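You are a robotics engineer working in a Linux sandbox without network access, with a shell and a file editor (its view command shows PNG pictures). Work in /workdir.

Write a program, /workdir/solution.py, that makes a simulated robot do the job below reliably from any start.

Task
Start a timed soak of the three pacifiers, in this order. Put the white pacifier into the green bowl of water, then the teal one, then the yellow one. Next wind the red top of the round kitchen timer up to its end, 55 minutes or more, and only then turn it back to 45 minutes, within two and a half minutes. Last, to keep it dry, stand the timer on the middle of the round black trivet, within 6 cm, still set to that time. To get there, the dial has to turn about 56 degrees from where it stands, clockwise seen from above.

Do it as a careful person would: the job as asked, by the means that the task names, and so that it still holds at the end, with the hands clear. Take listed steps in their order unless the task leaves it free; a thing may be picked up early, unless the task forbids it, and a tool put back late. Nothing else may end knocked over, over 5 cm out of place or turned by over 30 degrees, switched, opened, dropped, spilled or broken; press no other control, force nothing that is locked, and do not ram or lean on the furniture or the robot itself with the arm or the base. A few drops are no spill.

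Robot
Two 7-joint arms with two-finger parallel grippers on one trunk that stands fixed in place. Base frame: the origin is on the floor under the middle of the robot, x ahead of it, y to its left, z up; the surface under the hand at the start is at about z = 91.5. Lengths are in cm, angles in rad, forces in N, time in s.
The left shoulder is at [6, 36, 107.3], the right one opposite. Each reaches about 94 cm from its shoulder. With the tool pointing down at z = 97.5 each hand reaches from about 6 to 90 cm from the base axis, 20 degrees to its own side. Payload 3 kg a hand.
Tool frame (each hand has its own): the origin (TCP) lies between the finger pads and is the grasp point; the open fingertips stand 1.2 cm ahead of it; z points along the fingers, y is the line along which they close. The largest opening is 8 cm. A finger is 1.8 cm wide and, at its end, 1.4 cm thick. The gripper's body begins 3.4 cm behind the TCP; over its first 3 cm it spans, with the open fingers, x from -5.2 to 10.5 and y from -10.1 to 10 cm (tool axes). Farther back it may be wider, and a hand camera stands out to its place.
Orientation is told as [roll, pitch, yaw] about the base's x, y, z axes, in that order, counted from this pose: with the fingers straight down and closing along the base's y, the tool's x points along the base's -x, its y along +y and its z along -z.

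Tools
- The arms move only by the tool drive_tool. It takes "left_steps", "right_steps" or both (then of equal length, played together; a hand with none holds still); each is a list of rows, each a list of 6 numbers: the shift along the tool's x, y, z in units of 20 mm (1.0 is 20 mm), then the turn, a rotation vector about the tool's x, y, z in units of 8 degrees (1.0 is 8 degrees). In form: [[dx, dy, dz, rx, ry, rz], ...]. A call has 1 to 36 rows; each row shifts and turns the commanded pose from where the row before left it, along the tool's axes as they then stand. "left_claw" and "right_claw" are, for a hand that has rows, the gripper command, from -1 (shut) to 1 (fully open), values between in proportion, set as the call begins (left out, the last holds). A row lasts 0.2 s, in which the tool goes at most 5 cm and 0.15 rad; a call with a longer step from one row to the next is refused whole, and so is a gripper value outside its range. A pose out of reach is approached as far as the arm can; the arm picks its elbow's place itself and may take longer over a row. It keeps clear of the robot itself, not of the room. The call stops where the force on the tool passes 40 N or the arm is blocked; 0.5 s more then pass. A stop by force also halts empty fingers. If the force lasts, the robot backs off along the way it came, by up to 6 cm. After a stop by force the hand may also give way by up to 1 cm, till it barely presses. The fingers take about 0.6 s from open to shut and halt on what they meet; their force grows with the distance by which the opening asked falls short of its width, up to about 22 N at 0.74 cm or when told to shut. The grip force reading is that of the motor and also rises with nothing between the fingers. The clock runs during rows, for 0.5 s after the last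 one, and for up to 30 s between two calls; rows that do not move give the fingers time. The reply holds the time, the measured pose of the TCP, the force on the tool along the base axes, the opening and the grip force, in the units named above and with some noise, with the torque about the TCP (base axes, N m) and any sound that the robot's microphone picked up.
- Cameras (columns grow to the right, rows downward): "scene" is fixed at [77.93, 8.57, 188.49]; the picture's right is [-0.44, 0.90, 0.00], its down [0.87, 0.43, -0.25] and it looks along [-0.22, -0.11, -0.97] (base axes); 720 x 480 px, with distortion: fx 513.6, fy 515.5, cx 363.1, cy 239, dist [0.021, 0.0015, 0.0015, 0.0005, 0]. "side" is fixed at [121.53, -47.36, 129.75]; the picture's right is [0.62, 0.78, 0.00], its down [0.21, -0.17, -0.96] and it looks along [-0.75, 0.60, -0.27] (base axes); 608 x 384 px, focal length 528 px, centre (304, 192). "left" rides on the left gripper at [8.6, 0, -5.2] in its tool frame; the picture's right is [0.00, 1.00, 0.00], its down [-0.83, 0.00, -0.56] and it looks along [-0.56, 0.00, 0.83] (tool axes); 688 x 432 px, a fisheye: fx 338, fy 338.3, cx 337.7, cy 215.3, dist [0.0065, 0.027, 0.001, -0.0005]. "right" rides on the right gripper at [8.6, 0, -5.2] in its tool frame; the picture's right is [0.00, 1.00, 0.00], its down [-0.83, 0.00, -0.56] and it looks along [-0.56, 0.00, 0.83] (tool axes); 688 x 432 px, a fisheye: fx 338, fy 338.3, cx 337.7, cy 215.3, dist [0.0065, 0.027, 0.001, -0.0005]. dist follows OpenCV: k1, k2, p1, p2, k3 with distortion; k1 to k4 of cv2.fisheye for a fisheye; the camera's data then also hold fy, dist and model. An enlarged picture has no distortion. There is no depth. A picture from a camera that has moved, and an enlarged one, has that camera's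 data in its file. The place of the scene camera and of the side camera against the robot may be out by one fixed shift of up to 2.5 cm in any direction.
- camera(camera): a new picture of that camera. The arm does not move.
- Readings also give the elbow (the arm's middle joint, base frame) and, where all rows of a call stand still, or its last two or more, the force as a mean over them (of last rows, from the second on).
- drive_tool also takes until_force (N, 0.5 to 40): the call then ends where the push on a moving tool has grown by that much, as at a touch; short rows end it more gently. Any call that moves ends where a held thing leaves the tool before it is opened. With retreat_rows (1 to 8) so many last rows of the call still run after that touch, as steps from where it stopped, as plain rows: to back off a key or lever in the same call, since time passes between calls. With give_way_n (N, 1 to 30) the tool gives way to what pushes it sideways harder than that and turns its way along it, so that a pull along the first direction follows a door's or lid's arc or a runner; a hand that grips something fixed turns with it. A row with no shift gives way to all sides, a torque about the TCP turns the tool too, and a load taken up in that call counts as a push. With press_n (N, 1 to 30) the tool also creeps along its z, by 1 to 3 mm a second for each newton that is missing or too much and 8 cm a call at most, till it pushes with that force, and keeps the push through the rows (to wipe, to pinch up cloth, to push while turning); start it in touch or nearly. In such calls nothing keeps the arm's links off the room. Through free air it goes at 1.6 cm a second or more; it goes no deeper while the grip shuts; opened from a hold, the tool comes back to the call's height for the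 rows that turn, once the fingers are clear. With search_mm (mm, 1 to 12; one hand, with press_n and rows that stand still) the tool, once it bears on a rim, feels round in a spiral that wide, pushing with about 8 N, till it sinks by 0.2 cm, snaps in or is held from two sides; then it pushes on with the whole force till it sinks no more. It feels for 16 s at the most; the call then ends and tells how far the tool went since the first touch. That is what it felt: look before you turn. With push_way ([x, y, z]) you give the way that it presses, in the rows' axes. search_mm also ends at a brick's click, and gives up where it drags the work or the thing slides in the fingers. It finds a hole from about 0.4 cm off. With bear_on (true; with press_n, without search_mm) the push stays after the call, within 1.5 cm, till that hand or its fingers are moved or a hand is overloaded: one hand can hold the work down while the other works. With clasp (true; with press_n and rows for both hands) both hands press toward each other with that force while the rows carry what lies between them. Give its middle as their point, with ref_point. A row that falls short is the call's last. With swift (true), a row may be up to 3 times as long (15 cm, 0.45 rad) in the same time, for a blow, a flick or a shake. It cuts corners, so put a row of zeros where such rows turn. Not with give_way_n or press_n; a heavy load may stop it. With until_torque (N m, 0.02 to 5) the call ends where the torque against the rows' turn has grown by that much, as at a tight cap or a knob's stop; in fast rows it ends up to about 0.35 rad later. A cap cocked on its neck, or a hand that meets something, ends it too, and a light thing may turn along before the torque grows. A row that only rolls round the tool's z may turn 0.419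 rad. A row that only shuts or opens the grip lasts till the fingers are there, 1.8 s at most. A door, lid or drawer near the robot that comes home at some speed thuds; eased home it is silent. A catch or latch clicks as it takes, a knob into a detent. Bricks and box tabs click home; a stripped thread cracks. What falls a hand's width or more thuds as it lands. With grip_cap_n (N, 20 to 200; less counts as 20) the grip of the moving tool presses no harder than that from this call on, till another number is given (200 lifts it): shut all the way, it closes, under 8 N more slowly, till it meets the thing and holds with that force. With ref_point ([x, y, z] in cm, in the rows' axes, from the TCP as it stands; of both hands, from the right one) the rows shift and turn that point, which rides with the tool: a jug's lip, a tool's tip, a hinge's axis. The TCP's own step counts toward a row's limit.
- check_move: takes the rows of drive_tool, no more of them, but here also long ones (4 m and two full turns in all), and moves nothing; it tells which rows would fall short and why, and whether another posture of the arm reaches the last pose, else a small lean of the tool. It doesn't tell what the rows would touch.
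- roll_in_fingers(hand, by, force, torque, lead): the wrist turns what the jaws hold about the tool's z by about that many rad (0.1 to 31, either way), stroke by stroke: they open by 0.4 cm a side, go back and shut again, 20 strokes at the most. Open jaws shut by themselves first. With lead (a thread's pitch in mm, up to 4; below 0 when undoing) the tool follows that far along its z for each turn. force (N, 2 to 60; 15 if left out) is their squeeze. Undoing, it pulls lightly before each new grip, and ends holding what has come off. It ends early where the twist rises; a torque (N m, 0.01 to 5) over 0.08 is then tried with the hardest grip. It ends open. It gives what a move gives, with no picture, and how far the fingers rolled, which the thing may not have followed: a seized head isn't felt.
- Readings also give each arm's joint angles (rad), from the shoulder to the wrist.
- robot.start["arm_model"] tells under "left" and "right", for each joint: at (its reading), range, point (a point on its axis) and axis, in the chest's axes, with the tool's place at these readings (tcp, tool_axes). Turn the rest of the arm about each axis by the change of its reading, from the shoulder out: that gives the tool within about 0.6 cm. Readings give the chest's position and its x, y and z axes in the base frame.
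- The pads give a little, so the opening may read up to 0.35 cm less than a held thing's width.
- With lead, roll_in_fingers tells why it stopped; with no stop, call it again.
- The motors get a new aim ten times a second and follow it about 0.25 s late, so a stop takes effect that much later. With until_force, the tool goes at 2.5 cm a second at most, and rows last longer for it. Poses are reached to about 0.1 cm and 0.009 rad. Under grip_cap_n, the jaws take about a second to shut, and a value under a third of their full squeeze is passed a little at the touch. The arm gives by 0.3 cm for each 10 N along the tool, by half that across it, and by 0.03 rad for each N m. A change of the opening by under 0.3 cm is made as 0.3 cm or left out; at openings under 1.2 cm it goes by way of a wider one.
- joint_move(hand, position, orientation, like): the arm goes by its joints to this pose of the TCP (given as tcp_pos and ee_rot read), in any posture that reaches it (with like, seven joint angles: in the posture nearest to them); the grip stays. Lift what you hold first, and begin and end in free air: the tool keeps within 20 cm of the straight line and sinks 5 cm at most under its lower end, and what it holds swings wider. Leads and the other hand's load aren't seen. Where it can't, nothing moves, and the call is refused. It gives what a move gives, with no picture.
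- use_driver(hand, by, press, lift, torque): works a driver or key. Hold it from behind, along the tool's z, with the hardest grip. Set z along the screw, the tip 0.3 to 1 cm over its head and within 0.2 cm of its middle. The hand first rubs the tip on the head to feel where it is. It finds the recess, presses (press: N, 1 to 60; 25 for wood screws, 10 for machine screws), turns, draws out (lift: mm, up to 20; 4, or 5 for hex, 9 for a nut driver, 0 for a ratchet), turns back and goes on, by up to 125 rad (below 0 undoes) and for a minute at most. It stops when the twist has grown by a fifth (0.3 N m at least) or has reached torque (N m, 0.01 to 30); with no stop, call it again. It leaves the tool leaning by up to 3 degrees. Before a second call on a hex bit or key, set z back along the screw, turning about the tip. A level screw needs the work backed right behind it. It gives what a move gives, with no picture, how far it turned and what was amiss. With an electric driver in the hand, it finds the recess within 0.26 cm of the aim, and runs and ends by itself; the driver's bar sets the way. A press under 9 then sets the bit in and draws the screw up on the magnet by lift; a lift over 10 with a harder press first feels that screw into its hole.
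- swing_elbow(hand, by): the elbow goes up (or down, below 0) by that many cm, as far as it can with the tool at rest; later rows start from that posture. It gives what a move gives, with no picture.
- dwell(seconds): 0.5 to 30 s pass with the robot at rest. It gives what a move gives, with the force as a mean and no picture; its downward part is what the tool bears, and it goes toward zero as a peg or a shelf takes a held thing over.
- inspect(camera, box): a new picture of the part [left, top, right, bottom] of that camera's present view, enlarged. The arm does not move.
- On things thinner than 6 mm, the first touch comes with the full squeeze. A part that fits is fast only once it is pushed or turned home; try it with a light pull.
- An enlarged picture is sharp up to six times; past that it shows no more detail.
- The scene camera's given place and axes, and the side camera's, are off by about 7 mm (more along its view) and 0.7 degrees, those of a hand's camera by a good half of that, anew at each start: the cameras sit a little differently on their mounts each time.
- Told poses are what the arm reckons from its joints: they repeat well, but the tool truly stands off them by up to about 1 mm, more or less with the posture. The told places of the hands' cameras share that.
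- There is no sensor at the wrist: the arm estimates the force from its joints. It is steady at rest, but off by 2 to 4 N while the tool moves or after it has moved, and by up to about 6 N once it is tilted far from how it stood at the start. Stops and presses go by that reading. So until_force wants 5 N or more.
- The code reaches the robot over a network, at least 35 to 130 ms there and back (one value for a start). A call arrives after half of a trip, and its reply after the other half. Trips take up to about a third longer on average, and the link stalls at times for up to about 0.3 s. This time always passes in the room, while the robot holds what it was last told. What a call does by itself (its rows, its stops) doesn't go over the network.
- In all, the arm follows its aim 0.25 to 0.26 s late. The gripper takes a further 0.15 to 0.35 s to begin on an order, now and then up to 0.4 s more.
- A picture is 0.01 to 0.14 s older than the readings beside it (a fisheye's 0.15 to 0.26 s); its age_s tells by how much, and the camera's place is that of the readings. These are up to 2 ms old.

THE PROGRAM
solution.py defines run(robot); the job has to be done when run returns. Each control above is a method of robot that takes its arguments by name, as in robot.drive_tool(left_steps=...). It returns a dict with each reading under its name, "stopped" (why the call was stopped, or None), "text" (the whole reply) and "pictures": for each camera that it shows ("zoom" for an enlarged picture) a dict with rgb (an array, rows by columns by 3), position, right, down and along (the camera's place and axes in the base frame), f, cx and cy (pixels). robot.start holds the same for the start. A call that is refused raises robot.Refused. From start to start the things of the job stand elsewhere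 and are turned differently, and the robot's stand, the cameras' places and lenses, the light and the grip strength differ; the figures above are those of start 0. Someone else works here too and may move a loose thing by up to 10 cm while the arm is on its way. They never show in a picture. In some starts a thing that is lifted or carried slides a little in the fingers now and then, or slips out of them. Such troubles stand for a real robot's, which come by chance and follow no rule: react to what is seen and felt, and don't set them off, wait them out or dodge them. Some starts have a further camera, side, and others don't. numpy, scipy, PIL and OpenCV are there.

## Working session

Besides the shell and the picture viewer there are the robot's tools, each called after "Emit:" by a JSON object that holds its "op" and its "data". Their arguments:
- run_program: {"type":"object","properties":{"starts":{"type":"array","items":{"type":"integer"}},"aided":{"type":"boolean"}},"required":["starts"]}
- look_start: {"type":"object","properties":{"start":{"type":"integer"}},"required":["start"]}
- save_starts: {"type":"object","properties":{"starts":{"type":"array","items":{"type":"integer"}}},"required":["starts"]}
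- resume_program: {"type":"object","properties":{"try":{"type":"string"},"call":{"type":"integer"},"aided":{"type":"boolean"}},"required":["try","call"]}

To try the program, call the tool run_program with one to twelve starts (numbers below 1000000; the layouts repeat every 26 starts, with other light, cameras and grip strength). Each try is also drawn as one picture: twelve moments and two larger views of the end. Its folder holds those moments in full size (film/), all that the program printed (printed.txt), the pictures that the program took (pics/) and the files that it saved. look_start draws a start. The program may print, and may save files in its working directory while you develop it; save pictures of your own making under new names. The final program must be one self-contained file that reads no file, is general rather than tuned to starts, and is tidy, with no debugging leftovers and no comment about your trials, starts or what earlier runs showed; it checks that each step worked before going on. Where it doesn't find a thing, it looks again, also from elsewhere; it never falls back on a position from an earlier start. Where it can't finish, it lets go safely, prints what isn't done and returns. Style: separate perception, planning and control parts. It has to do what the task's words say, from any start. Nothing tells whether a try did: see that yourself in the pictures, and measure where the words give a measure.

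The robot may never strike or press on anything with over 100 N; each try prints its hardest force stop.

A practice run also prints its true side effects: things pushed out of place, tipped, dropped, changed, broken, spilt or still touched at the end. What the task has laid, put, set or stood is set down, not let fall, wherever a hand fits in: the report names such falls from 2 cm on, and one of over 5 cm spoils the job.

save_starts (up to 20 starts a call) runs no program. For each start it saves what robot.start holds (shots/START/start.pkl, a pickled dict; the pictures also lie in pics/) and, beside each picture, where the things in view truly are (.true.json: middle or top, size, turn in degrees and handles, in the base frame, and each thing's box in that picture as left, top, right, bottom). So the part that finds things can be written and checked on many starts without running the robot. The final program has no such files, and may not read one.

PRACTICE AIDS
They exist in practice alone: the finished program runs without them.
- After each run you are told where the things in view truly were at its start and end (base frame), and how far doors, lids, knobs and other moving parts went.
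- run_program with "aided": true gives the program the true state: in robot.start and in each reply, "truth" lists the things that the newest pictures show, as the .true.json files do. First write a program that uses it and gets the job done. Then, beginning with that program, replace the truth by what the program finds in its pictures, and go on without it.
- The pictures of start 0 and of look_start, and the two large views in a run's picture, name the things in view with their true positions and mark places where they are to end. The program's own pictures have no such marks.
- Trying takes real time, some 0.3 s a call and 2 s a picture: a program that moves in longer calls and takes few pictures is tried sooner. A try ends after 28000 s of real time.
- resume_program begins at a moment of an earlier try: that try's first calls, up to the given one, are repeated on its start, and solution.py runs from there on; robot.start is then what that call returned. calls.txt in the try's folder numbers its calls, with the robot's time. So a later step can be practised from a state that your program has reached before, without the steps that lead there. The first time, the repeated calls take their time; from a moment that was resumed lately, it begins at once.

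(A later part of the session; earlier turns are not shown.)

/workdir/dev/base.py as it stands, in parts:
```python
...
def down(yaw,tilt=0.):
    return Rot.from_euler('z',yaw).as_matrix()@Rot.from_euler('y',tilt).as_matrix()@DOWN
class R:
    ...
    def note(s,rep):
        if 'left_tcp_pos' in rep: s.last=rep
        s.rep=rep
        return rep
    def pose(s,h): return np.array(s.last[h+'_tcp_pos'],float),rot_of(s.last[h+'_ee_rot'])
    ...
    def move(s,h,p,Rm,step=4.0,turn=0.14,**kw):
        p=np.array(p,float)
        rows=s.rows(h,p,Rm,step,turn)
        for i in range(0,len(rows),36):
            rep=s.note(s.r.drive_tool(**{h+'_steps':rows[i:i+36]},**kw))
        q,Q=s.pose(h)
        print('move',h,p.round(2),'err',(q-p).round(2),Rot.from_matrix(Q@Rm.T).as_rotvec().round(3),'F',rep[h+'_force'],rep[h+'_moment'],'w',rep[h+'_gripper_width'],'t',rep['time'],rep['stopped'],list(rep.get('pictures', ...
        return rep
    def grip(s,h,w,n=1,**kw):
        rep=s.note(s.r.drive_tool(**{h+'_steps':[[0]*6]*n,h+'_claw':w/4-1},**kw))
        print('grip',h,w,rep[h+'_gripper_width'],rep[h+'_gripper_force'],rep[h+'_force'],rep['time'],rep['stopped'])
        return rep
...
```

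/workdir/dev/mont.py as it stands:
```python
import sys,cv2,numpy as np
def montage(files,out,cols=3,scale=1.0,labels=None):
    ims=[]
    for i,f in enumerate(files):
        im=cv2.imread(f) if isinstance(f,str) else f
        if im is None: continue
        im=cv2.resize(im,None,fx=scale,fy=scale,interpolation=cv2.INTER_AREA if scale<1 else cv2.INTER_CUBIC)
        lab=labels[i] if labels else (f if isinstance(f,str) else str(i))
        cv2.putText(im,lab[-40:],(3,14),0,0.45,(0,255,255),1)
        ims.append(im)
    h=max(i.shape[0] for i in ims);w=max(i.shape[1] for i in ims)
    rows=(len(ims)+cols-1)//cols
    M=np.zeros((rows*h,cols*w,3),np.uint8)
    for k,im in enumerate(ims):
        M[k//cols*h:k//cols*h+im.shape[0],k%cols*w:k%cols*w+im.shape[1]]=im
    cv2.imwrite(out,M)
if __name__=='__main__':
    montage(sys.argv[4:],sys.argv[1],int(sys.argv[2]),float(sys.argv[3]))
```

Emit:
{"op": "run_program", "data": {"starts": [0], "aided": true}}

```text
start 0: the program ran to its end; ended at 47 s after 54 calls; force stops 0; side effects: none; picture: runs/003_start0/film.png
truly, at the start (base frame, cm): pacifier middle [65.0, -8.4, 93.5], turned 0.0 degrees; cereal bowl middle [82.4, -9.8, 94.3], turned -125.0 degrees; pacifier middle [81.0, 6.6, 93.5], turned 0.0 degrees; pacifier middle [63.0, -18.4, 93.5], turned 0.0 degrees; dial middle [68.0, 7.0, 96.3], turned to 289.3 degrees (shut 0.0, open 355.0); kitchen timer middle [68.0, 7.0, 93.2], turned 0.0 degrees; trivet top [68.0, 26.0, 93.3], turned 0.0 degrees; bottle teat middle [70.5, 42.0, 105.1], turned 0.0 degrees; muffin box lid middle [80.1, -42.0, 98.4], turned to -0.0 degrees (shut 0.0, open 150.0); trivet middle [68.0, 26.0, 92.4], turned 0.0 degrees; muffin middle [74.0, -43.6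, 95.4]; muffin middle [69.9, -50.5, 95.4]; baby bottle middle [70.5, 42.0, 97.6], turned 0.0 degrees; muffin box middle [80.0, -42.0, 93.5], turned 59.0 degrees; muffin middle [85.6, -41.0, 95.4]; paper towel middle [51.2, -49.5, 91.6], its own corners [[39.0, -46.0, 91.5], [53.4, -62.0, 91.5], [63.4, -53.0, 91.7], [49.0, -37.0, 91.5]], 100% lying open
truly, at the end (base frame, cm): pacifier middle [82.8, -6.5, 94.6], turned 56.0 degrees; cereal bowl middle [82.4, -9.8, 94.3], turned -125.0 degrees; pacifier middle [79.8, -8.0, 94.7], turned 3.0 degrees; pacifier middle [81.7, -11.8, 94.6], turned 15.0 degrees; dial middle [68.0, 7.0, 96.3], turned to 284.6 degrees (shut 0.0, open 355.0); kitchen timer middle [68.0, 7.0, 93.2], turned 0.0 degrees; trivet top [68.0, 26.0, 93.3], turned 0.0 degrees; muffin middle [89.8, -34.1, 95.4]; muffin middle [85.6, -41.0, 95.4]; muffin box lid middle [80.1, -42.0, 98.4], turned to -0.0 degrees (shut 0.0, open 150.0); walnut middle [86.4, 17.5, 93.0], turned -9.0 degrees; muffin box middle [80.0, -42.0, 93.5], turned 59.0 degrees; walnut middle [89.1, 18.5, 93.0], turned 136.0 degrees; muffin middle [74.0, -43.6, 95.4]; walnut middle [85.2, 20.6, 93.0], turned -6.0 degrees; walnut middle [92.1, 19.4, 93.0], turned -46.0 degrees
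truly, parts that move: dial turns from 0 (shut) to 355 (open) degrees: 289.3 at the start, 284.6 to 289.3 on the way, 284.6 at the end; muffin box lid turns from 0 (shut) to 150 (open) degrees: -0 at the start, -0 to -0 on the way, -0 at the end
01  0.004] F [1.9, -1.0, -2.0] [0.32, 0.14, -0.05] w 3.0 t 32.7 None []
    pacifier [83.0, -9.5, 94.5] -5.0 41 None [91.3, 97.8]
    cereal bowl [82.4, -9.8, 94.3] -125.0 0 None [91.5, 97.1]
    pacifier [79.8, -8.2, 94.6] -2.0 31 None [91.3, 98.0]
    pacifier [63.0, -18.4, 93.5] 0.0 0 None [91.5, 95.6]
move right [ 63.  -17.8 104. ] err [-0.05 -0.    0.03] [-0.004 -0.     0.002] F [0.7, -0.5, -1.1] [0.37, 0.18, 0.09] w 4.03 t 34.5 None []
move right [ 63.  -17.8  98.5] err [0.02 0.01 0.03] [0.004 0.002 0.001] F [-0.5, -1.4, -1.3] [0.33, -0.07, 0.07] w 4.03 t 35.5 None []
move right [ 63.  -17.8  95. ] err [ 0.01  0.03 -0.01] [-0.004 -0.002 -0.001] F [-0.4, -0.1, 0.0] [0.13, 0.08, 0.08] w 4.03 t 36.8 None []
grip right 0 0.91 21.8 [-0.5, -2.1, 2.4] 38.1 None
    pacifier [83.0, -9.5, 94.5] -5.0 41 None [91.3, 97.8]
    pacifier [79.8, -8.2, 94.6] -2.0 31 None [91.3, 98.0]
    pacifier [63.3, -18.1, 93.6] 17.0 1 None [91.5, 95.7]
move right [ 63.  -17.8 102.5] err [ 0.01  0.06 -0.09] [ 0.004  0.002 -0.   ] F [0.7, 0.1, -1.4] [0.14, 0.15, -0.1] w 0.91 t 39.1 None []
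move right [ 81.92 -12.05 102.5 ] err [ 0.02 -0.05 -0.02] [0.002 0.006 0.002] F [0.7, 1.7, -0.6] [-0.02, 0.15, -0.06] w 0.91 t 40.8 None []
    pacifier [83.0, -9.5, 94.5] -5.0 41 None [91.3, 97.8]
    pacifier [79.8, -8.2, 94.6] -2.0 31 None [91.3, 98.0]
    pacifier [82.3, -12.4, 100.9] 17.0 1 None [98.8, 103.0]
move right [ 81.92 -12.05  98.  ] err [-0.01 -0.02 -0.02] [-0.002 -0.007  0.001] F [0.3, -1.8, -1.4] [0.35, 0.04, 0.09] w 0.91 t 41.8 None []
move right [ 81.92 -12.05  95.3 ] err [ 0.04 -0.04  0.65] [-0.005  0.002  0.001] F [0.2, -0.3, -0.6] [0.15, 0.1, -0.03] w 0.91 t 44.3 stopped in row 9 (right hand): the force on the tool changed by as much as was asked; the commanded pose now lies on the row's line, as far along as the tool got []
    pacifier [83.0, -9.4, 94.5] -2.0 40 None [91.3, 97.8]
    cereal bowl [82.4, -9.8, 94.3] -125.0 0 None [91.5, 97.1]
    pacifier [79.8, -8.2, 94.6] -2.0 33 None [91.2, 98.1]
    pacifier [82.3, -12.4, 94.4] 17.0 2 None [92.3, 96.5]
grip right 3 3.0 0.0 [0.6, -1.1, 0.0] 45.4 None
move right [ 81.92 -12.05 104.  ] err [ 0.03 -0.07 -0.06] [ 0.002  0.005 -0.009] F [1.0, -0.9, -0.7] [0.13, 0.1, 0.13] w 3.0 t 46.6 None []
    pacifier [82.8, -6.5, 94.6] 56.0 55 None [90.9, 98.3]
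    cereal bowl [82.4, -9.8, 94.3] -125.0 0 None [91.5, 97.1]
    pacifier [79.8, -8.0, 94.7] 3.0 33 None [91.2, 98.2]
    pacifier [81.7, -11.8, 94.6] 15.0 28 None [91.5, 97.7]
```

```bash
cd /workdir; cat runs/003_start0/printed.txt | cut -c1-230; python3 dev/mont.py dev/m1.png 4 0.7 runs/003_start0/pics/0{0[1-9],[1-9]*}_*.png
```

```text
move left [ 40.  36. 125.] err [-0.06 -0.05  0.  ] [-0.004 -0.002 -0.   ] F [0.4, -0.3, 1.0] [-0.19, 0.16, -0.04] w 8.02 t 1.6 None []
move right [ 60. -25. 118.] err [-0.03  0.05  0.03] [-0.001  0.004 -0.   ] F [1.2, -0.9, 0.5] [0.02, 0.18, 0.2] w 8.02 t 4.7 None []
move right [ 65.   -7.8 104. ] err [ 0.09 -0.06  0.07] [ 0.003 -0.007  0.003] F [1.4, -1.7, -1.8] [0.29, 0.07, -0.01] w 3.99 t 8.1 None []
move right [65.  -7.8 98.5] err [-0.06  0.05 -0.07] [ 0.    -0.001 -0.   ] F [0.6, -0.2, -1.4] [0.19, 0.09, 0.04] w 3.99 t 9.1 None []
move right [65.  -7.8 95. ] err [0.04 0.   0.08] [0.001 0.002 0.001] F [0.9, -1.1, -0.7] [0.16, 0.13, 0.17] w 3.99 t 10.3 None []
grip right 0 1.1 21.7 [-0.2, -0.1, 1.8] 11.4 None
    pacifier [64.9, -8.2, 93.6] 4.0 1 None [91.5, 95.6]
    pacifier [81.0, 6.6, 93.5] 0.0 0 None [91.5, 95.6]
    pacifier [63.0, -18.4, 93.5] 0.0 0 None [91.5, 95.6]
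move right [ 65.   -7.8 102.5] err [ 0.08 -0.02 -0.09] [-0.002  0.006 -0.001] F [0.9, -1.6, -0.5] [0.2, 0.06, -0.04] w 1.03 t 12.5 None []
move right [ 84.6   -9.12 102.5 ] err [-0.02 -0.01  0.1 ] [-0.001  0.003  0.002] F [0.0, 0.3, 0.0] [0.07, 0.04, -0.06] w 1.03 t 14.1 None []
    pacifier [84.4, -9.5, 101.0] -2.0 1 None [98.9, 103.1]
    pacifier [81.0, 6.6, 93.5] 0.0 0 None [91.5, 95.6]
    pacifier [63.0, -18.4, 93.5] 0.0 0 None [91.5, 95.6]
move right [84.6  -9.12 98.  ] err [ 0.09 -0.02 -0.11] [ 0.003 -0.008 -0.009] F [1.0, 0.5, -1.7] [0.14, 0.16, 0.07] w 1.03 t 15.1 None []
move right [84.6  -9.12 95.3 ] err [-0.06 -0.06  0.54] [-0.002  0.     0.001] F [0.3, -1.5, -0.5] [0.29, -0.01, 0.07] w 1.03 t 17.6 stopped in row 9 (right hand): the force on the tool changed by as much as was asked; the commande
    pacifier [84.4, -9.6, 94.3] -2.0 1 None [92.2, 96.4]
    cereal bowl [82.4, -9.8, 94.3] -125.0 0 None [91.5, 97.1]
    pacifier [81.0, 6.6, 93.5] 0.0 0 None [91.5, 95.6]
    pacifier [63.0, -18.4, 93.5] 0.0 0 None [91.5, 95.6]
grip right 3 3.04 0.1 [0.3, -1.5, -0.6] 18.8 None
move right [ 84.6   -9.12 104.  ] err [ 0.02  0.02 -0.08] [-0.001  0.003  0.   ] F [1.9, -2.2, -1.9] [0.47, 0.09, 0.09] w 3.04 t 20.0 None []
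    pacifier [83.6, -9.5, 94.5] -2.0 22 None [91.6, 97.4]
    cereal bowl [82.4, -9.8, 94.3] -125.0 0 None [91.5, 97.1]
    pacifier [81.0, 6.6, 93.5] 0.0 0 None [91.5, 95.6]
    pacifier [63.0, -18.4, 93.5] 0.0 0 None [91.5, 95.6]
move right [ 81.    7.2 104. ] err [-0.13  0.05  0.04] [-0.002 -0.     0.004] F [0.4, -0.2, -1.3] [0.06, 0.01, -0.06] w 4.03 t 21.7 None []
move right [81.   7.2 98.5] err [ 0.08 -0.01  0.08] [-0.001 -0.002  0.004] F [0.6, -2.6, 0.6] [0.37, 0.11, 0.1] w 4.03 t 22.8 None []
move right [81.   7.2 95. ] err [ 0.    0.05 -0.07] [-0.001 -0.002 -0.005] F [-0.9, 0.5, -0.5] [0.09, -0.15, 0.16] w 4.03 t 24.0 None []
grip right 0 1.06 21.8 [0.2, 0.1, 1.9] 25.3 None
    pacifier [83.6, -9.5, 94.5] -2.0 22 None [91.6, 97.4]
    pacifier [80.9, 6.8, 93.6] 3.0 1 None [91.5, 95.7]
    pacifier [63.0, -18.4, 93.5] 0.0 0 None [91.5, 95.6]
move right [ 81.    7.2 102.5] err [ 0.08 -0.07 -0.13] [-0.002 -0.    -0.005] F [0.9, 0.0, -1.7] [0.22, 0.05, -0.19] w 1.03 t 26.3 None []
move right [ 80.7   -8.25 102.5 ] err [ 0.04  0.08 -0.1 ] [0.005 0.005 0.007] F [0.4, -1.0, 0.2] [0.26, 0.15, 0.13] w 1.03 t 27.7 None []
    pacifier [83.6, -9.5, 94.5] -2.0 22 None [91.6, 97.4]
    pacifier [80.7, -8.5, 100.9] -6.0 1 None [98.7, 103.0]
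    pacifier [63.0, -18.4, 93.5] 0.0 0 None [91.5, 95.6]
move right [80.7  -8.25 98.  ] err [0.06 0.01 0.05] [-0.004 -0.001 -0.004] F [0.9, -1.1, 0.4] [0.28, 0.32, 0.08] w 1.03 t 28.7 None []
move right [80.7  -8.25 95.3 ] err [ 0.04 -0.08  1.7 ] [-0.006 -0.006 -0.005] F [0.1, -1.4, 0.1] [0.25, 0.12, 0.11] w 1.03 t 30.5 stopped in row 6 (right hand): the force on the tool changed by as much as was asked; the commanded 
    pacifier [83.5, -9.5, 94.5] -3.0 25 None [91.5, 97.5]
    cereal bowl [82.4, -9.8, 94.3] -125.0 0 None [91.5, 97.1]
    pacifier [80.7, -8.7, 95.5] -7.0 1 None [93.3, 97.6]
    pacifier [63.0, -18.4, 93.5] 0.0 0 None [91.5, 95.6]
grip right 3 3.0 0.1 [0.4, -0.4, -0.8] 31.8 None
move right [ 80.7   -8.25 104.  ] err [ 0.04  0.04 -0.08] [ 0.    -0.001  0.004] F [1.9, -1.0, -2.0] [0.32, 0.14, -0.05] w 3.0 t 32.7 None []
    pacifier [83.0, -9.5, 94.5] -5.0 41 None [91.3, 97.8]
    cereal bowl [82.4, -9.8, 94.3] -125.0 0 None [91.5, 97.1]
    pacifier [79.8, -8.2, 94.6] -2.0 31 None [91.3, 98.0]
    pacifier [63.0, -18.4, 93.5] 0.0 0 None [91.5, 95.6]
move right [ 63.  -17.8 104. ] err [-0.05 -0.    0.03] [-0.004 -0.     0.002] F [0.7, -0.5, -1.1] [0.37, 0.18, 0.09] w 4.03 t 34.5 None []
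move right [ 63.  -17.8  98.5] err [0.02 0.01 0.03] [0.004 0.002 0.001] F [-0.5, -1.4, -1.3] [0.33, -0.07, 0.07] w 4.03 t 35.5 None []
move right [ 63.  -17.8  95. ] err [ 0.01  0.03 -0.01] [-0.004 -0.002 -0.001] F [-0.4, -0.1, 0.0] [0.13, 0.08, 0.08] w 4.03 t 36.8 None []
grip right 0 0.91 21.8 [-0.5, -2.1, 2.4] 38.1 None
    pacifier [83.0, -9.5, 94.5] -5.0 41 None [91.3, 97.8]
    pacifier [79.8, -8.2, 94.6] -2.0 31 None [91.3, 98.0]
    pacifier [63.3, -18.1, 93.6] 17.0 1 None [91.5, 95.7]
move right [ 63.  -17.8 102.5] err [ 0.01  0.06 -0.09] [ 0.004  0.002 -0.   ] F [0.7, 0.1, -1.4] [0.14, 0.15, -0.1] w 0.91 t 39.1 None []
move right [ 81.92 -12.05 102.5 ] err [ 0.02 -0.05 -0.02] [0.002 0.006 0.002] F [0.7, 1.7, -0.6] [-0.02, 0.15, -0.06] w 0.91 t 40.8 None []
    pacifier [83.0, -9.5, 94.5] -5.0 41 None [91.3, 97.8]
    pacifier [79.8, -8.2, 94.6] -2.0 31 None [91.3, 98.0]
    pacifier [82.3, -12.4, 100.9] 17.0 1 None [98.8, 103.0]
move right [ 81.92 -12.05  98.  ] err [-0.01 -0.02 -0.02] [-0.002 -0.007  0.001] F [0.3, -1.8, -1.4] [0.35, 0.04, 0.09] w 0.91 t 41.8 None []
move right [ 81.92 -12.05  95.3 ] err [ 0.04 -0.04  0.65] [-0.005  0.002  0.001] F [0.2, -0.3, -0.6] [0.15, 0.1, -0.03] w 0.91 t 44.3 stopped in row 9 (right hand): the force on the tool changed by as much as was asked; the comman
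    pacifier [83.0, -9.4, 94.5] -2.0 40 None [91.3, 97.8]
    cereal bowl [82.4, -9.8, 94.3] -125.0 0 None [91.5, 97.1]
    pacifier [79.8, -8.2, 94.6] -2.0 33 None [91.2, 98.1]
    pacifier [82.3, -12.4, 94.4] 17.0 2 None [92.3, 96.5]
grip right 3 3.0 0.0 [0.6, -1.1, 0.0] 45.4 None
move right [ 81.92 -12.05 104.  ] err [ 0.03 -0.07 -0.06] [ 0.002  0.005 -0.009] F [1.0, -0.9, -0.7] [0.13, 0.1, 0.13] w 3.0 t 46.6 None []
    pacifier [82.8, -6.5, 94.6] 56.0 55 None [90.9, 98.3]
    cereal bowl [82.4, -9.8, 94.3] -125.0 0 None [91.5, 97.1]
    pacifier [79.8, -8.0, 94.7] 3.0 33 None [91.2, 98.2]
    pacifier [81.7, -11.8, 94.6] 15.0 28 None [91.5, 97.7]
```

View /workdir/dev/m1.png

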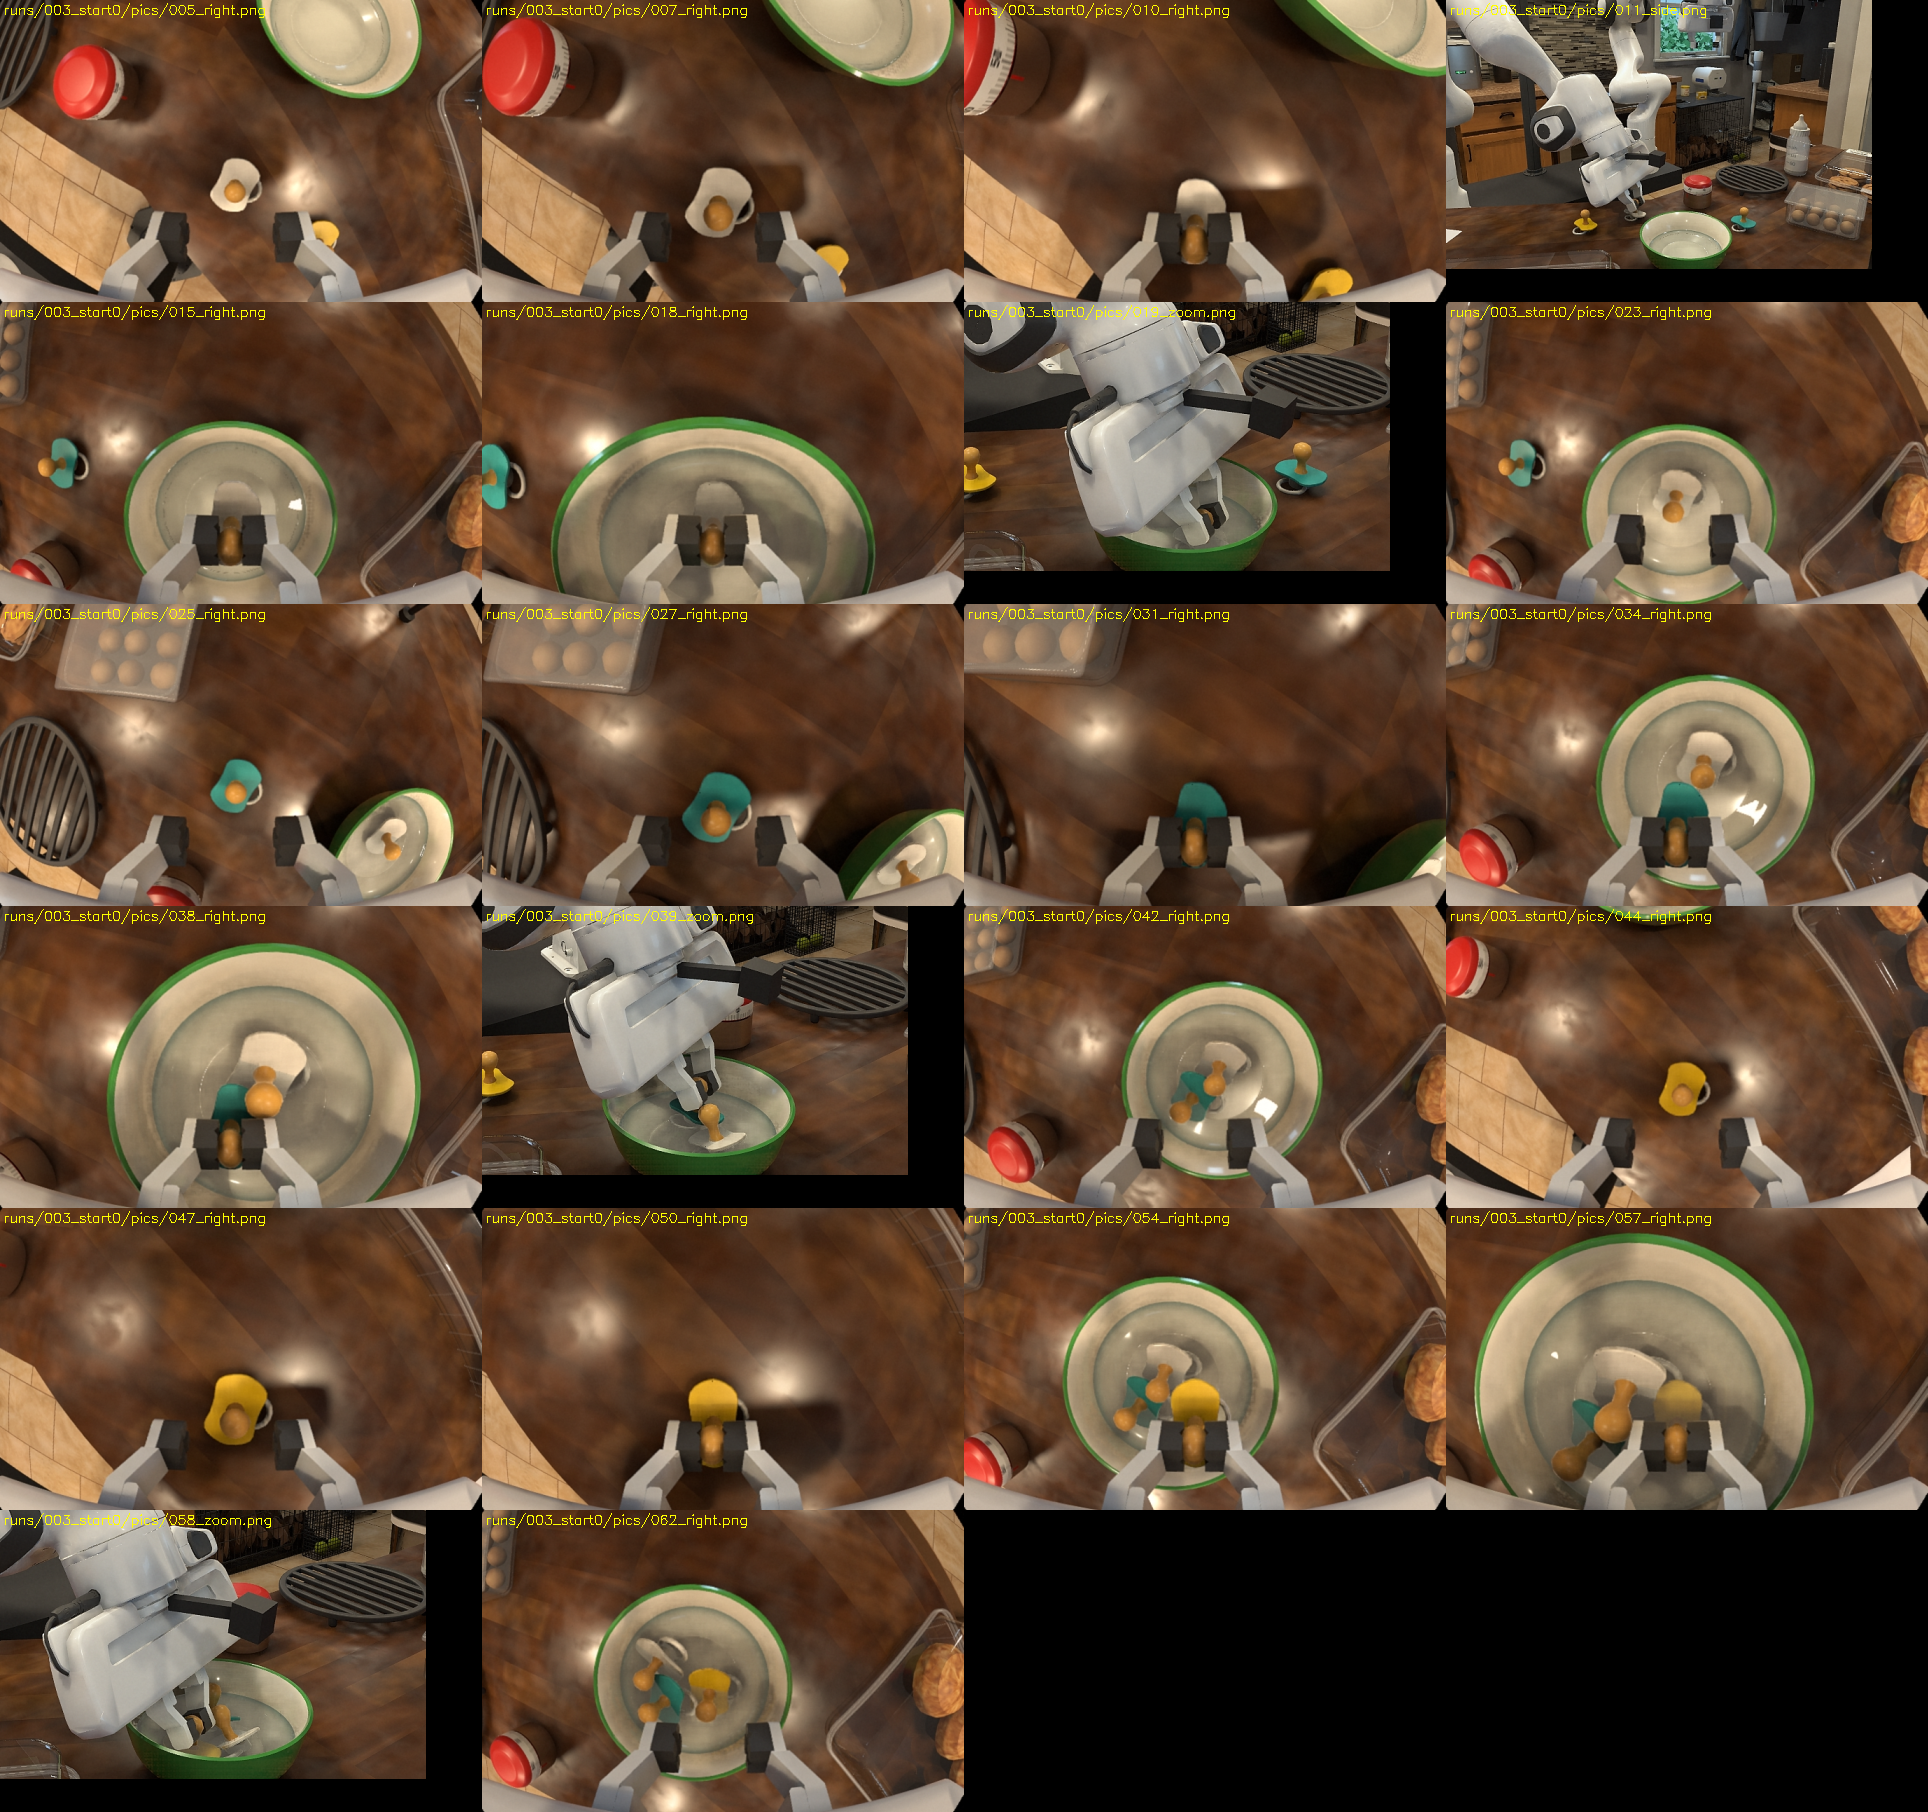

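```bash
cd /workdir; cat dev/base.py > solution.py; cat >> solution.py <<'E'
def show(rep,names=('dial','kitchen timer')):
    print('      ',[(t['name'],t['centre'],t.get('yaw'),t.get('tilt'),t.get('now')) for t in rep['truth'] if t['name'] in names and 'centre' in t])
def run(robot):
    a=R(robot); h='left'
    T=np.array([68,7,96.5])
    a.move('right',[50,-36,125],down(0))
    y=1.2
    a.move(h,T+[0,0,7],down(y))
    a.move(h,T,down(y),step=2)
    show(robot.camera(camera=h))
    a.grip(h,0)
    show(robot.camera(camera=h))
    def turn(deg,n,**kw):
        rep=a.note(robot.drive_tool(left_steps=[[0,0,0,0,0,deg/8/n]]*n,**kw))
        print('turn',deg,kw,rep['left_tcp_pos'],np.degrees(rep['left_ee_rot']).round(1),rep['left_force'],rep['left_moment'],rep['left_gripper_width'],rep['time'],rep['stopped'], rep['text'].split('\n')[-1] if 'sound' in rep['text'] else '')
        show(robot.camera(camera=h)); return rep
    turn(15,5)
    turn(-15,5)
    rep=turn(15,5,press_n=8); print(rep['text'])
    turn(15,5,press_n=8)
    turn(15,5,press_n=8)
    turn(15,5,press_n=8)
    rep=turn(20,10,press_n=8,until_torque=0.1); print(rep['text'])
    turn(15,5,press_n=8)
    turn(-80,16,press_n=8)
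    a.grip(h,8)
    show(robot.camera(camera=h))
    robot.inspect(camera=h,box=[200,150,480,400])
    p,Q=a.pose(h)
    a.move(h,p+[0,0,4],Q)
    show(robot.camera(camera=h))
E
```

```text
(no output)
```

Emit:
{"op": "run_program", "data": {"starts": [0], "aided": true}}

```text
start 0: the program ran to its end; ended at 26 s after 29 calls; force stops 0; side effects: none; picture: runs/004_start0/film.png
truly, at the start (base frame, cm): pacifier middle [65.0, -8.4, 93.5], turned 0.0 degrees; cereal bowl middle [82.4, -9.8, 94.3], turned -125.0 degrees; pacifier middle [81.0, 6.6, 93.5], turned 0.0 degrees; pacifier middle [63.0, -18.4, 93.5], turned 0.0 degrees; dial middle [68.0, 7.0, 96.3], turned to 289.3 degrees (shut 0.0, open 355.0); kitchen timer middle [68.0, 7.0, 93.2], turned 0.0 degrees; trivet top [68.0, 26.0, 93.3], turned 0.0 degrees; bottle teat middle [70.5, 42.0, 105.1], turned 0.0 degrees; muffin box lid middle [80.1, -42.0, 98.4], turned to -0.0 degrees (shut 0.0, open 150.0); trivet middle [68.0, 26.0, 92.4], turned 0.0 degrees; muffin middle [74.0, -43.6, 95.4]; muffin middle [69.9, -50.5, 95.4]; baby bottle middle [70.5, 42.0, 97.6], turned 0.0 degrees; muffin box middle [80.0, -42.0, 93.5], turned 59.0 degrees; muffin middle [85.6, -41.0, 95.4]; paper towel middle [51.2, -49.5, 91.6], its own corners [[39.0, -46.0, 91.5], [53.4, -62.0, 91.5], [63.4, -53.0, 91.7], [49.0, -37.0, 91.5]], 100% lying open
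truly, at the end (base frame, cm): pacifier middle [65.0, -8.4, 93.5], turned 0.0 degrees; cereal bowl middle [82.4, -9.8, 94.3], turned -125.0 degrees; pacifier middle [81.0, 6.6, 93.5], turned 0.0 degrees; pacifier middle [63.0, -18.4, 93.5], turned 0.0 degrees; dial middle [68.3, 7.0, 96.3], turned to 267.4 degrees (shut 0.0, open 355.0); kitchen timer middle [68.3, 7.0, 93.2], turned -17.0 degrees; trivet top [68.0, 26.0, 93.3], turned 0.0 degrees; trivet middle [68.0, 26.0, 92.4], turned 0.0 degrees; walnut middle [86.4, 17.5, 93.0], turned -9.0 degrees; walnut middle [85.2, 20.6, 93.0], turned -6.0 degrees; walnut middle [84.2, 23.5, 93.0], turned -180.0 degrees; walnut middle [89.1, 18.5, 93.0], turned 136.0 degrees; walnut middle [88.0, 21.7, 93.0], turned -26.0 degrees; nut tub lid middle [89.5, 22.0, 96.4], turned 20.0 degrees; walnut middle [87.1, 24.5, 93.0], turned 81.0 degrees; nut tub middle [89.5, 22.0, 93.8], turned 20.0 degrees
truly, parts that move: dial turns from 0 (shut) to 355 (open) degrees: 289.3 at the start, 267.4 to 333.6 on the way, 267.4 at the end; muffin box lid turns from 0 (shut) to 150 (open) degrees: -0 at the start, -0 to -0 on the way, -0 at the end
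{'press_n': 8} [68.03, 6.95, 96.47] [-0.1 -0.2 23.5] [-0.8, -1.7, 7.2] [0.21, 0.0, -0.15] 6.16 14.8 None 
       [('dial', [68.0, 6.9, 96.3], None, None, 311.2), ('kitchen timer', [68.0, 6.9, 93.2], -22.0, 0, None)]
turn 15 {'press_n': 8} [68.14, 6.96, 96.44] [ 0.  -0.4  8.5] [2.3, -0.3, 8.2] [-0.28, 0.27, -0.01] 6.16 16.5 None 
       [('dial', [68.1, 7.0, 96.3], None, None, 321.0), ('kitchen timer', [68.1, 7.0, 93.2], -27.0, 0, None)]
turn 20 {'press_n': 8, 'until_torque': 0.1} [68.13, 6.97, 96.44] [ 0.  -0.2  7.2] [0.1, -0.7, 0.1] [-0.06, 0.14, 0.03] 6.16 17.5 stopped in row 3 (left hand): the torque grew by the amount asked; the commanded pose is now the measured one 
       [('dial', [68.1, 7.0, 96.3], None, None, 322.9), ('kitchen timer', [68.1, 7.0, 93.2], -27.0, 0, None)]
time: 17.5
left_tcp_pos: [68.13, 6.97, 96.44]
left_ee_rot: [0.0, -0.004, 0.126]
left_force: [0.1, -0.7, 0.1]
left_moment: [-0.06, 0.14, 0.03]
left_gripper_width: 6.16
left_gripper_force: 22.0
left_joint angles: [0.161, 0.543, 0.332, 1.613, -0.202, 1.018, 0.681]
left_elbow: [28.3, 29.6, 130.29]
right_tcp_pos: [50.02, -35.97, 124.99]
right_ee_rot: [0.0, 0.0, 0.0]
right_force: [0.4, 0.2, 0.7]
right_moment: [-0.12, 0.01, -0.1]
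right_gripper_width: 8.02
right_gripper_force: 0.1
right_joint angles: [0.026, -0.368, -0.021, 1.998, -0.007, 1.51, 0.007]
right_elbow: [2.29, -36.31, 139.79]
left joints allow a turn about the tool's z of: [4.712, -1.571]
chest position: [-0.0, -0.01, 107.29]
chest axes: [[1.0, 0.0, 0.0], [0.0, 1.0, 0.0], [0.0, 0.0, 1.0]]
stopped in row 3 (left hand): the torque grew by the amount asked; the commanded pose is now the measured one
turn 15 {'press_n': 8} [68.19, 6.9, 96.43] [ 0.  -0.8 -7.7] [-0.8, 2.3, 9.7] [-0.33, 0.34, -0.13] 6.16 19.1 None 
       [('dial', [68.2, 6.9, 96.3], None, None, 333.6), ('kitchen timer', [68.2, 6.9, 93.2], -31.0, 0, None)]
turn -80 {'press_n': 8} [68.29, 7.05, 96.43] [-0.3 -0.2 71.8] [0.2, 2.1, 7.9] [0.24, 0.28, 0.09] 6.16 23.0 None 
       [('dial', [68.2, 7.0, 96.3], None, None, 267.7), ('kitchen timer', [68.3, 7.0, 93.2], -17.0, 0, None)]
grip left 8 8.02 0.0 [-0.7, -1.2, 0.0] 24.6 None
       [('dial', [68.3, 7.0, 96.3], None, None, 267.5), ('kitchen timer', [68.3, 7.0, 93.2], -17.0, 0, None)]
move left [ 68.29   7.05 100.44] err [-0.13 -0.1  -0.57] [0. 0. 0.] F [1.4, -0.8, -0.1] [-0.08, 0.13, -0.08] w 8.02 t 26.2 None []
       [('dial', [68.3, 7.0, 96.3], None, None, 267.4), ('kitchen timer', [68.3, 7.0, 93.2], -17.0, 0, None)]
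```

```bash
cd /workdir; D=$(ls -d runs/* | tail -1); cat $D/printed.txt | cut -c1-330 | grep -v '^right_\|^chest'; python3 dev/mont.py dev/m1.png 4 0.7 $D/pics/0{0[1-9],[1-9]*}_*.png
```

```text
move right [ 50. -36. 125.] err [ 0.01  0.03 -0.05] [ 0.004 -0.003  0.   ] F [1.4, -0.3, -0.4] [-0.09, 0.17, -0.14] w 8.02 t 1.4 None []
move left [ 68.    7.  103.5] err [-0.02 -0.04  0.09] [-0.004  0.001  0.004] F [-0.2, 0.6, 1.7] [-0.34, 0.06, -0.02] w 8.02 t 3.7 None []
move left [68.   7.  96.5] err [0.02 0.02 0.02] [ 0.008 -0.003 -0.008] F [1.3, -0.7, 1.1] [0.0, 0.34, -0.14] w 8.02 t 5.1 None []
       [('dial', [68.0, 7.0, 96.3], None, None, 288.7), ('kitchen timer', [68.0, 7.0, 93.2], 0.0, 0, None)]
grip left 0 6.16 22.0 [1.6, -0.6, 1.0] 6.8 None
       [('dial', [68.0, 7.0, 96.3], None, None, 288.7), ('kitchen timer', [68.0, 7.0, 93.2], 0.0, 0, None)]
turn 15 {} [67.98, 7.03, 96.51] [ 0.1 -0.3 53.6] [-0.4, -1.0, 1.1] [-0.07, 0.11, 0.05] 6.16 8.4 None 
       [('dial', [68.0, 7.0, 96.3], None, None, 288.7), ('kitchen timer', [68.0, 7.0, 93.2], -15.0, 0, None)]
turn -15 {} [68.0, 7.12, 96.5] [ 0.  -0.4 68.6] [-0.8, -0.1, 0.5] [-0.03, 0.09, -0.17] 6.16 10.0 None 
       [('dial', [68.0, 7.1, 96.3], None, None, 288.2), ('kitchen timer', [68.0, 7.1, 93.2], 0.0, 0, None)]
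turn 15 {'press_n': 8} [68.0, 6.98, 96.5] [ 0.  -0.5 53.7] [0.8, -2.9, 7.7] [0.18, 0.2, -0.09] 6.16 11.6 None 
       [('dial', [68.0, 7.0, 96.3], None, None, 296.4), ('kitchen timer', [68.0, 7.0, 93.2], -7.0, 0, None)]
time: 11.6
left_tcp_pos: [68.0, 6.98, 96.5]
left_ee_rot: [0.0, -0.009, 0.937]
left_force: [0.8, -2.9, 7.7]
left_moment: [0.18, 0.2, -0.09]
left_gripper_width: 6.16
left_gripper_force: 22.1
left_joint angles: [0.264, 0.525, 0.209, 1.618, -0.133, 1.011, 1.454]
left_elbow: [27.58, 28.39, 130.61]
left joints allow a turn about the tool's z of: [5.411, -0.698]
turn 15 {'press_n': 8} [68.01, 6.98, 96.49] [-0.1 -0.2 38.5] [-2.7, -2.5, 7.2] [-0.05, 0.01, -0.08] 6.16 13.2 None 
       [('dial', [68.0, 7.0, 96.3], None, None, 305.9), ('kitchen timer', [68.0, 7.0, 93.2], -13.0, 0, None)]
turn 15 {'press_n': 8} [68.03, 6.95, 96.47] [-0.1 -0.2 23.5] [-0.8, -1.7, 7.2] [0.21, 0.0, -0.15] 6.16 14.8 None 
       [('dial', [68.0, 6.9, 96.3], None, None, 311.2), ('kitchen timer', [68.0, 6.9, 93.2], -22.0, 0, None)]
turn 15 {'press_n': 8} [68.14, 6.96, 96.44] [ 0.  -0.4  8.5] [2.3, -0.3, 8.2] [-0.28, 0.27, -0.01] 6.16 16.5 None 
       [('dial', [68.1, 7.0, 96.3], None, None, 321.0), ('kitchen timer', [68.1, 7.0, 93.2], -27.0, 0, None)]
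turn 20 {'press_n': 8, 'until_torque': 0.1} [68.13, 6.97, 96.44] [ 0.  -0.2  7.2] [0.1, -0.7, 0.1] [-0.06, 0.14, 0.03] 6.16 17.5 stopped in row 3 (left hand): the torque grew by the amount asked; the commanded pose is now the measured one 
       [('dial', [68.1, 7.0, 96.3], None, None, 322.9), ('kitchen timer', [68.1, 7.0, 93.2], -27.0, 0, None)]
time: 17.5
left_tcp_pos: [68.13, 6.97, 96.44]
left_ee_rot: [0.0, -0.004, 0.126]
left_force: [0.1, -0.7, 0.1]
left_moment: [-0.06, 0.14, 0.03]
left_gripper_width: 6.16
left_gripper_force: 22.0
left_joint angles: [0.161, 0.543, 0.332, 1.613, -0.202, 1.018, 0.681]
left_elbow: [28.3, 29.6, 130.29]
left joints allow a turn about the tool's z of: [4.712, -1.571]
stopped in row 3 (left hand): the torque grew by the amount asked; the commanded pose is now the measured one
turn 15 {'press_n': 8} [68.19, 6.9, 96.43] [ 0.  -0.8 -7.7] [-0.8, 2.3, 9.7] [-0.33, 0.34, -0.13] 6.16 19.1 None 
       [('dial', [68.2, 6.9, 96.3], None, None, 333.6), ('kitchen timer', [68.2, 6.9, 93.2], -31.0, 0, None)]
turn -80 {'press_n': 8} [68.29, 7.05, 96.43] [-0.3 -0.2 71.8] [0.2, 2.1, 7.9] [0.24, 0.28, 0.09] 6.16 23.0 None 
       [('dial', [68.2, 7.0, 96.3], None, None, 267.7), ('kitchen timer', [68.3, 7.0, 93.2], -17.0, 0, None)]
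grip left 8 8.02 0.0 [-0.7, -1.2, 0.0] 24.6 None
       [('dial', [68.3, 7.0, 96.3], None, None, 267.5), ('kitchen timer', [68.3, 7.0, 93.2], -17.0, 0, None)]
move left [ 68.29   7.05 100.44] err [-0.13 -0.1  -0.57] [0. 0. 0.] F [1.4, -0.8, -0.1] [-0.08, 0.13, -0.08] w 8.02 t 26.2 None []
       [('dial', [68.3, 7.0, 96.3], None, None, 267.4), ('kitchen timer', [68.3, 7.0, 93.2], -17.0, 0, None)]
```

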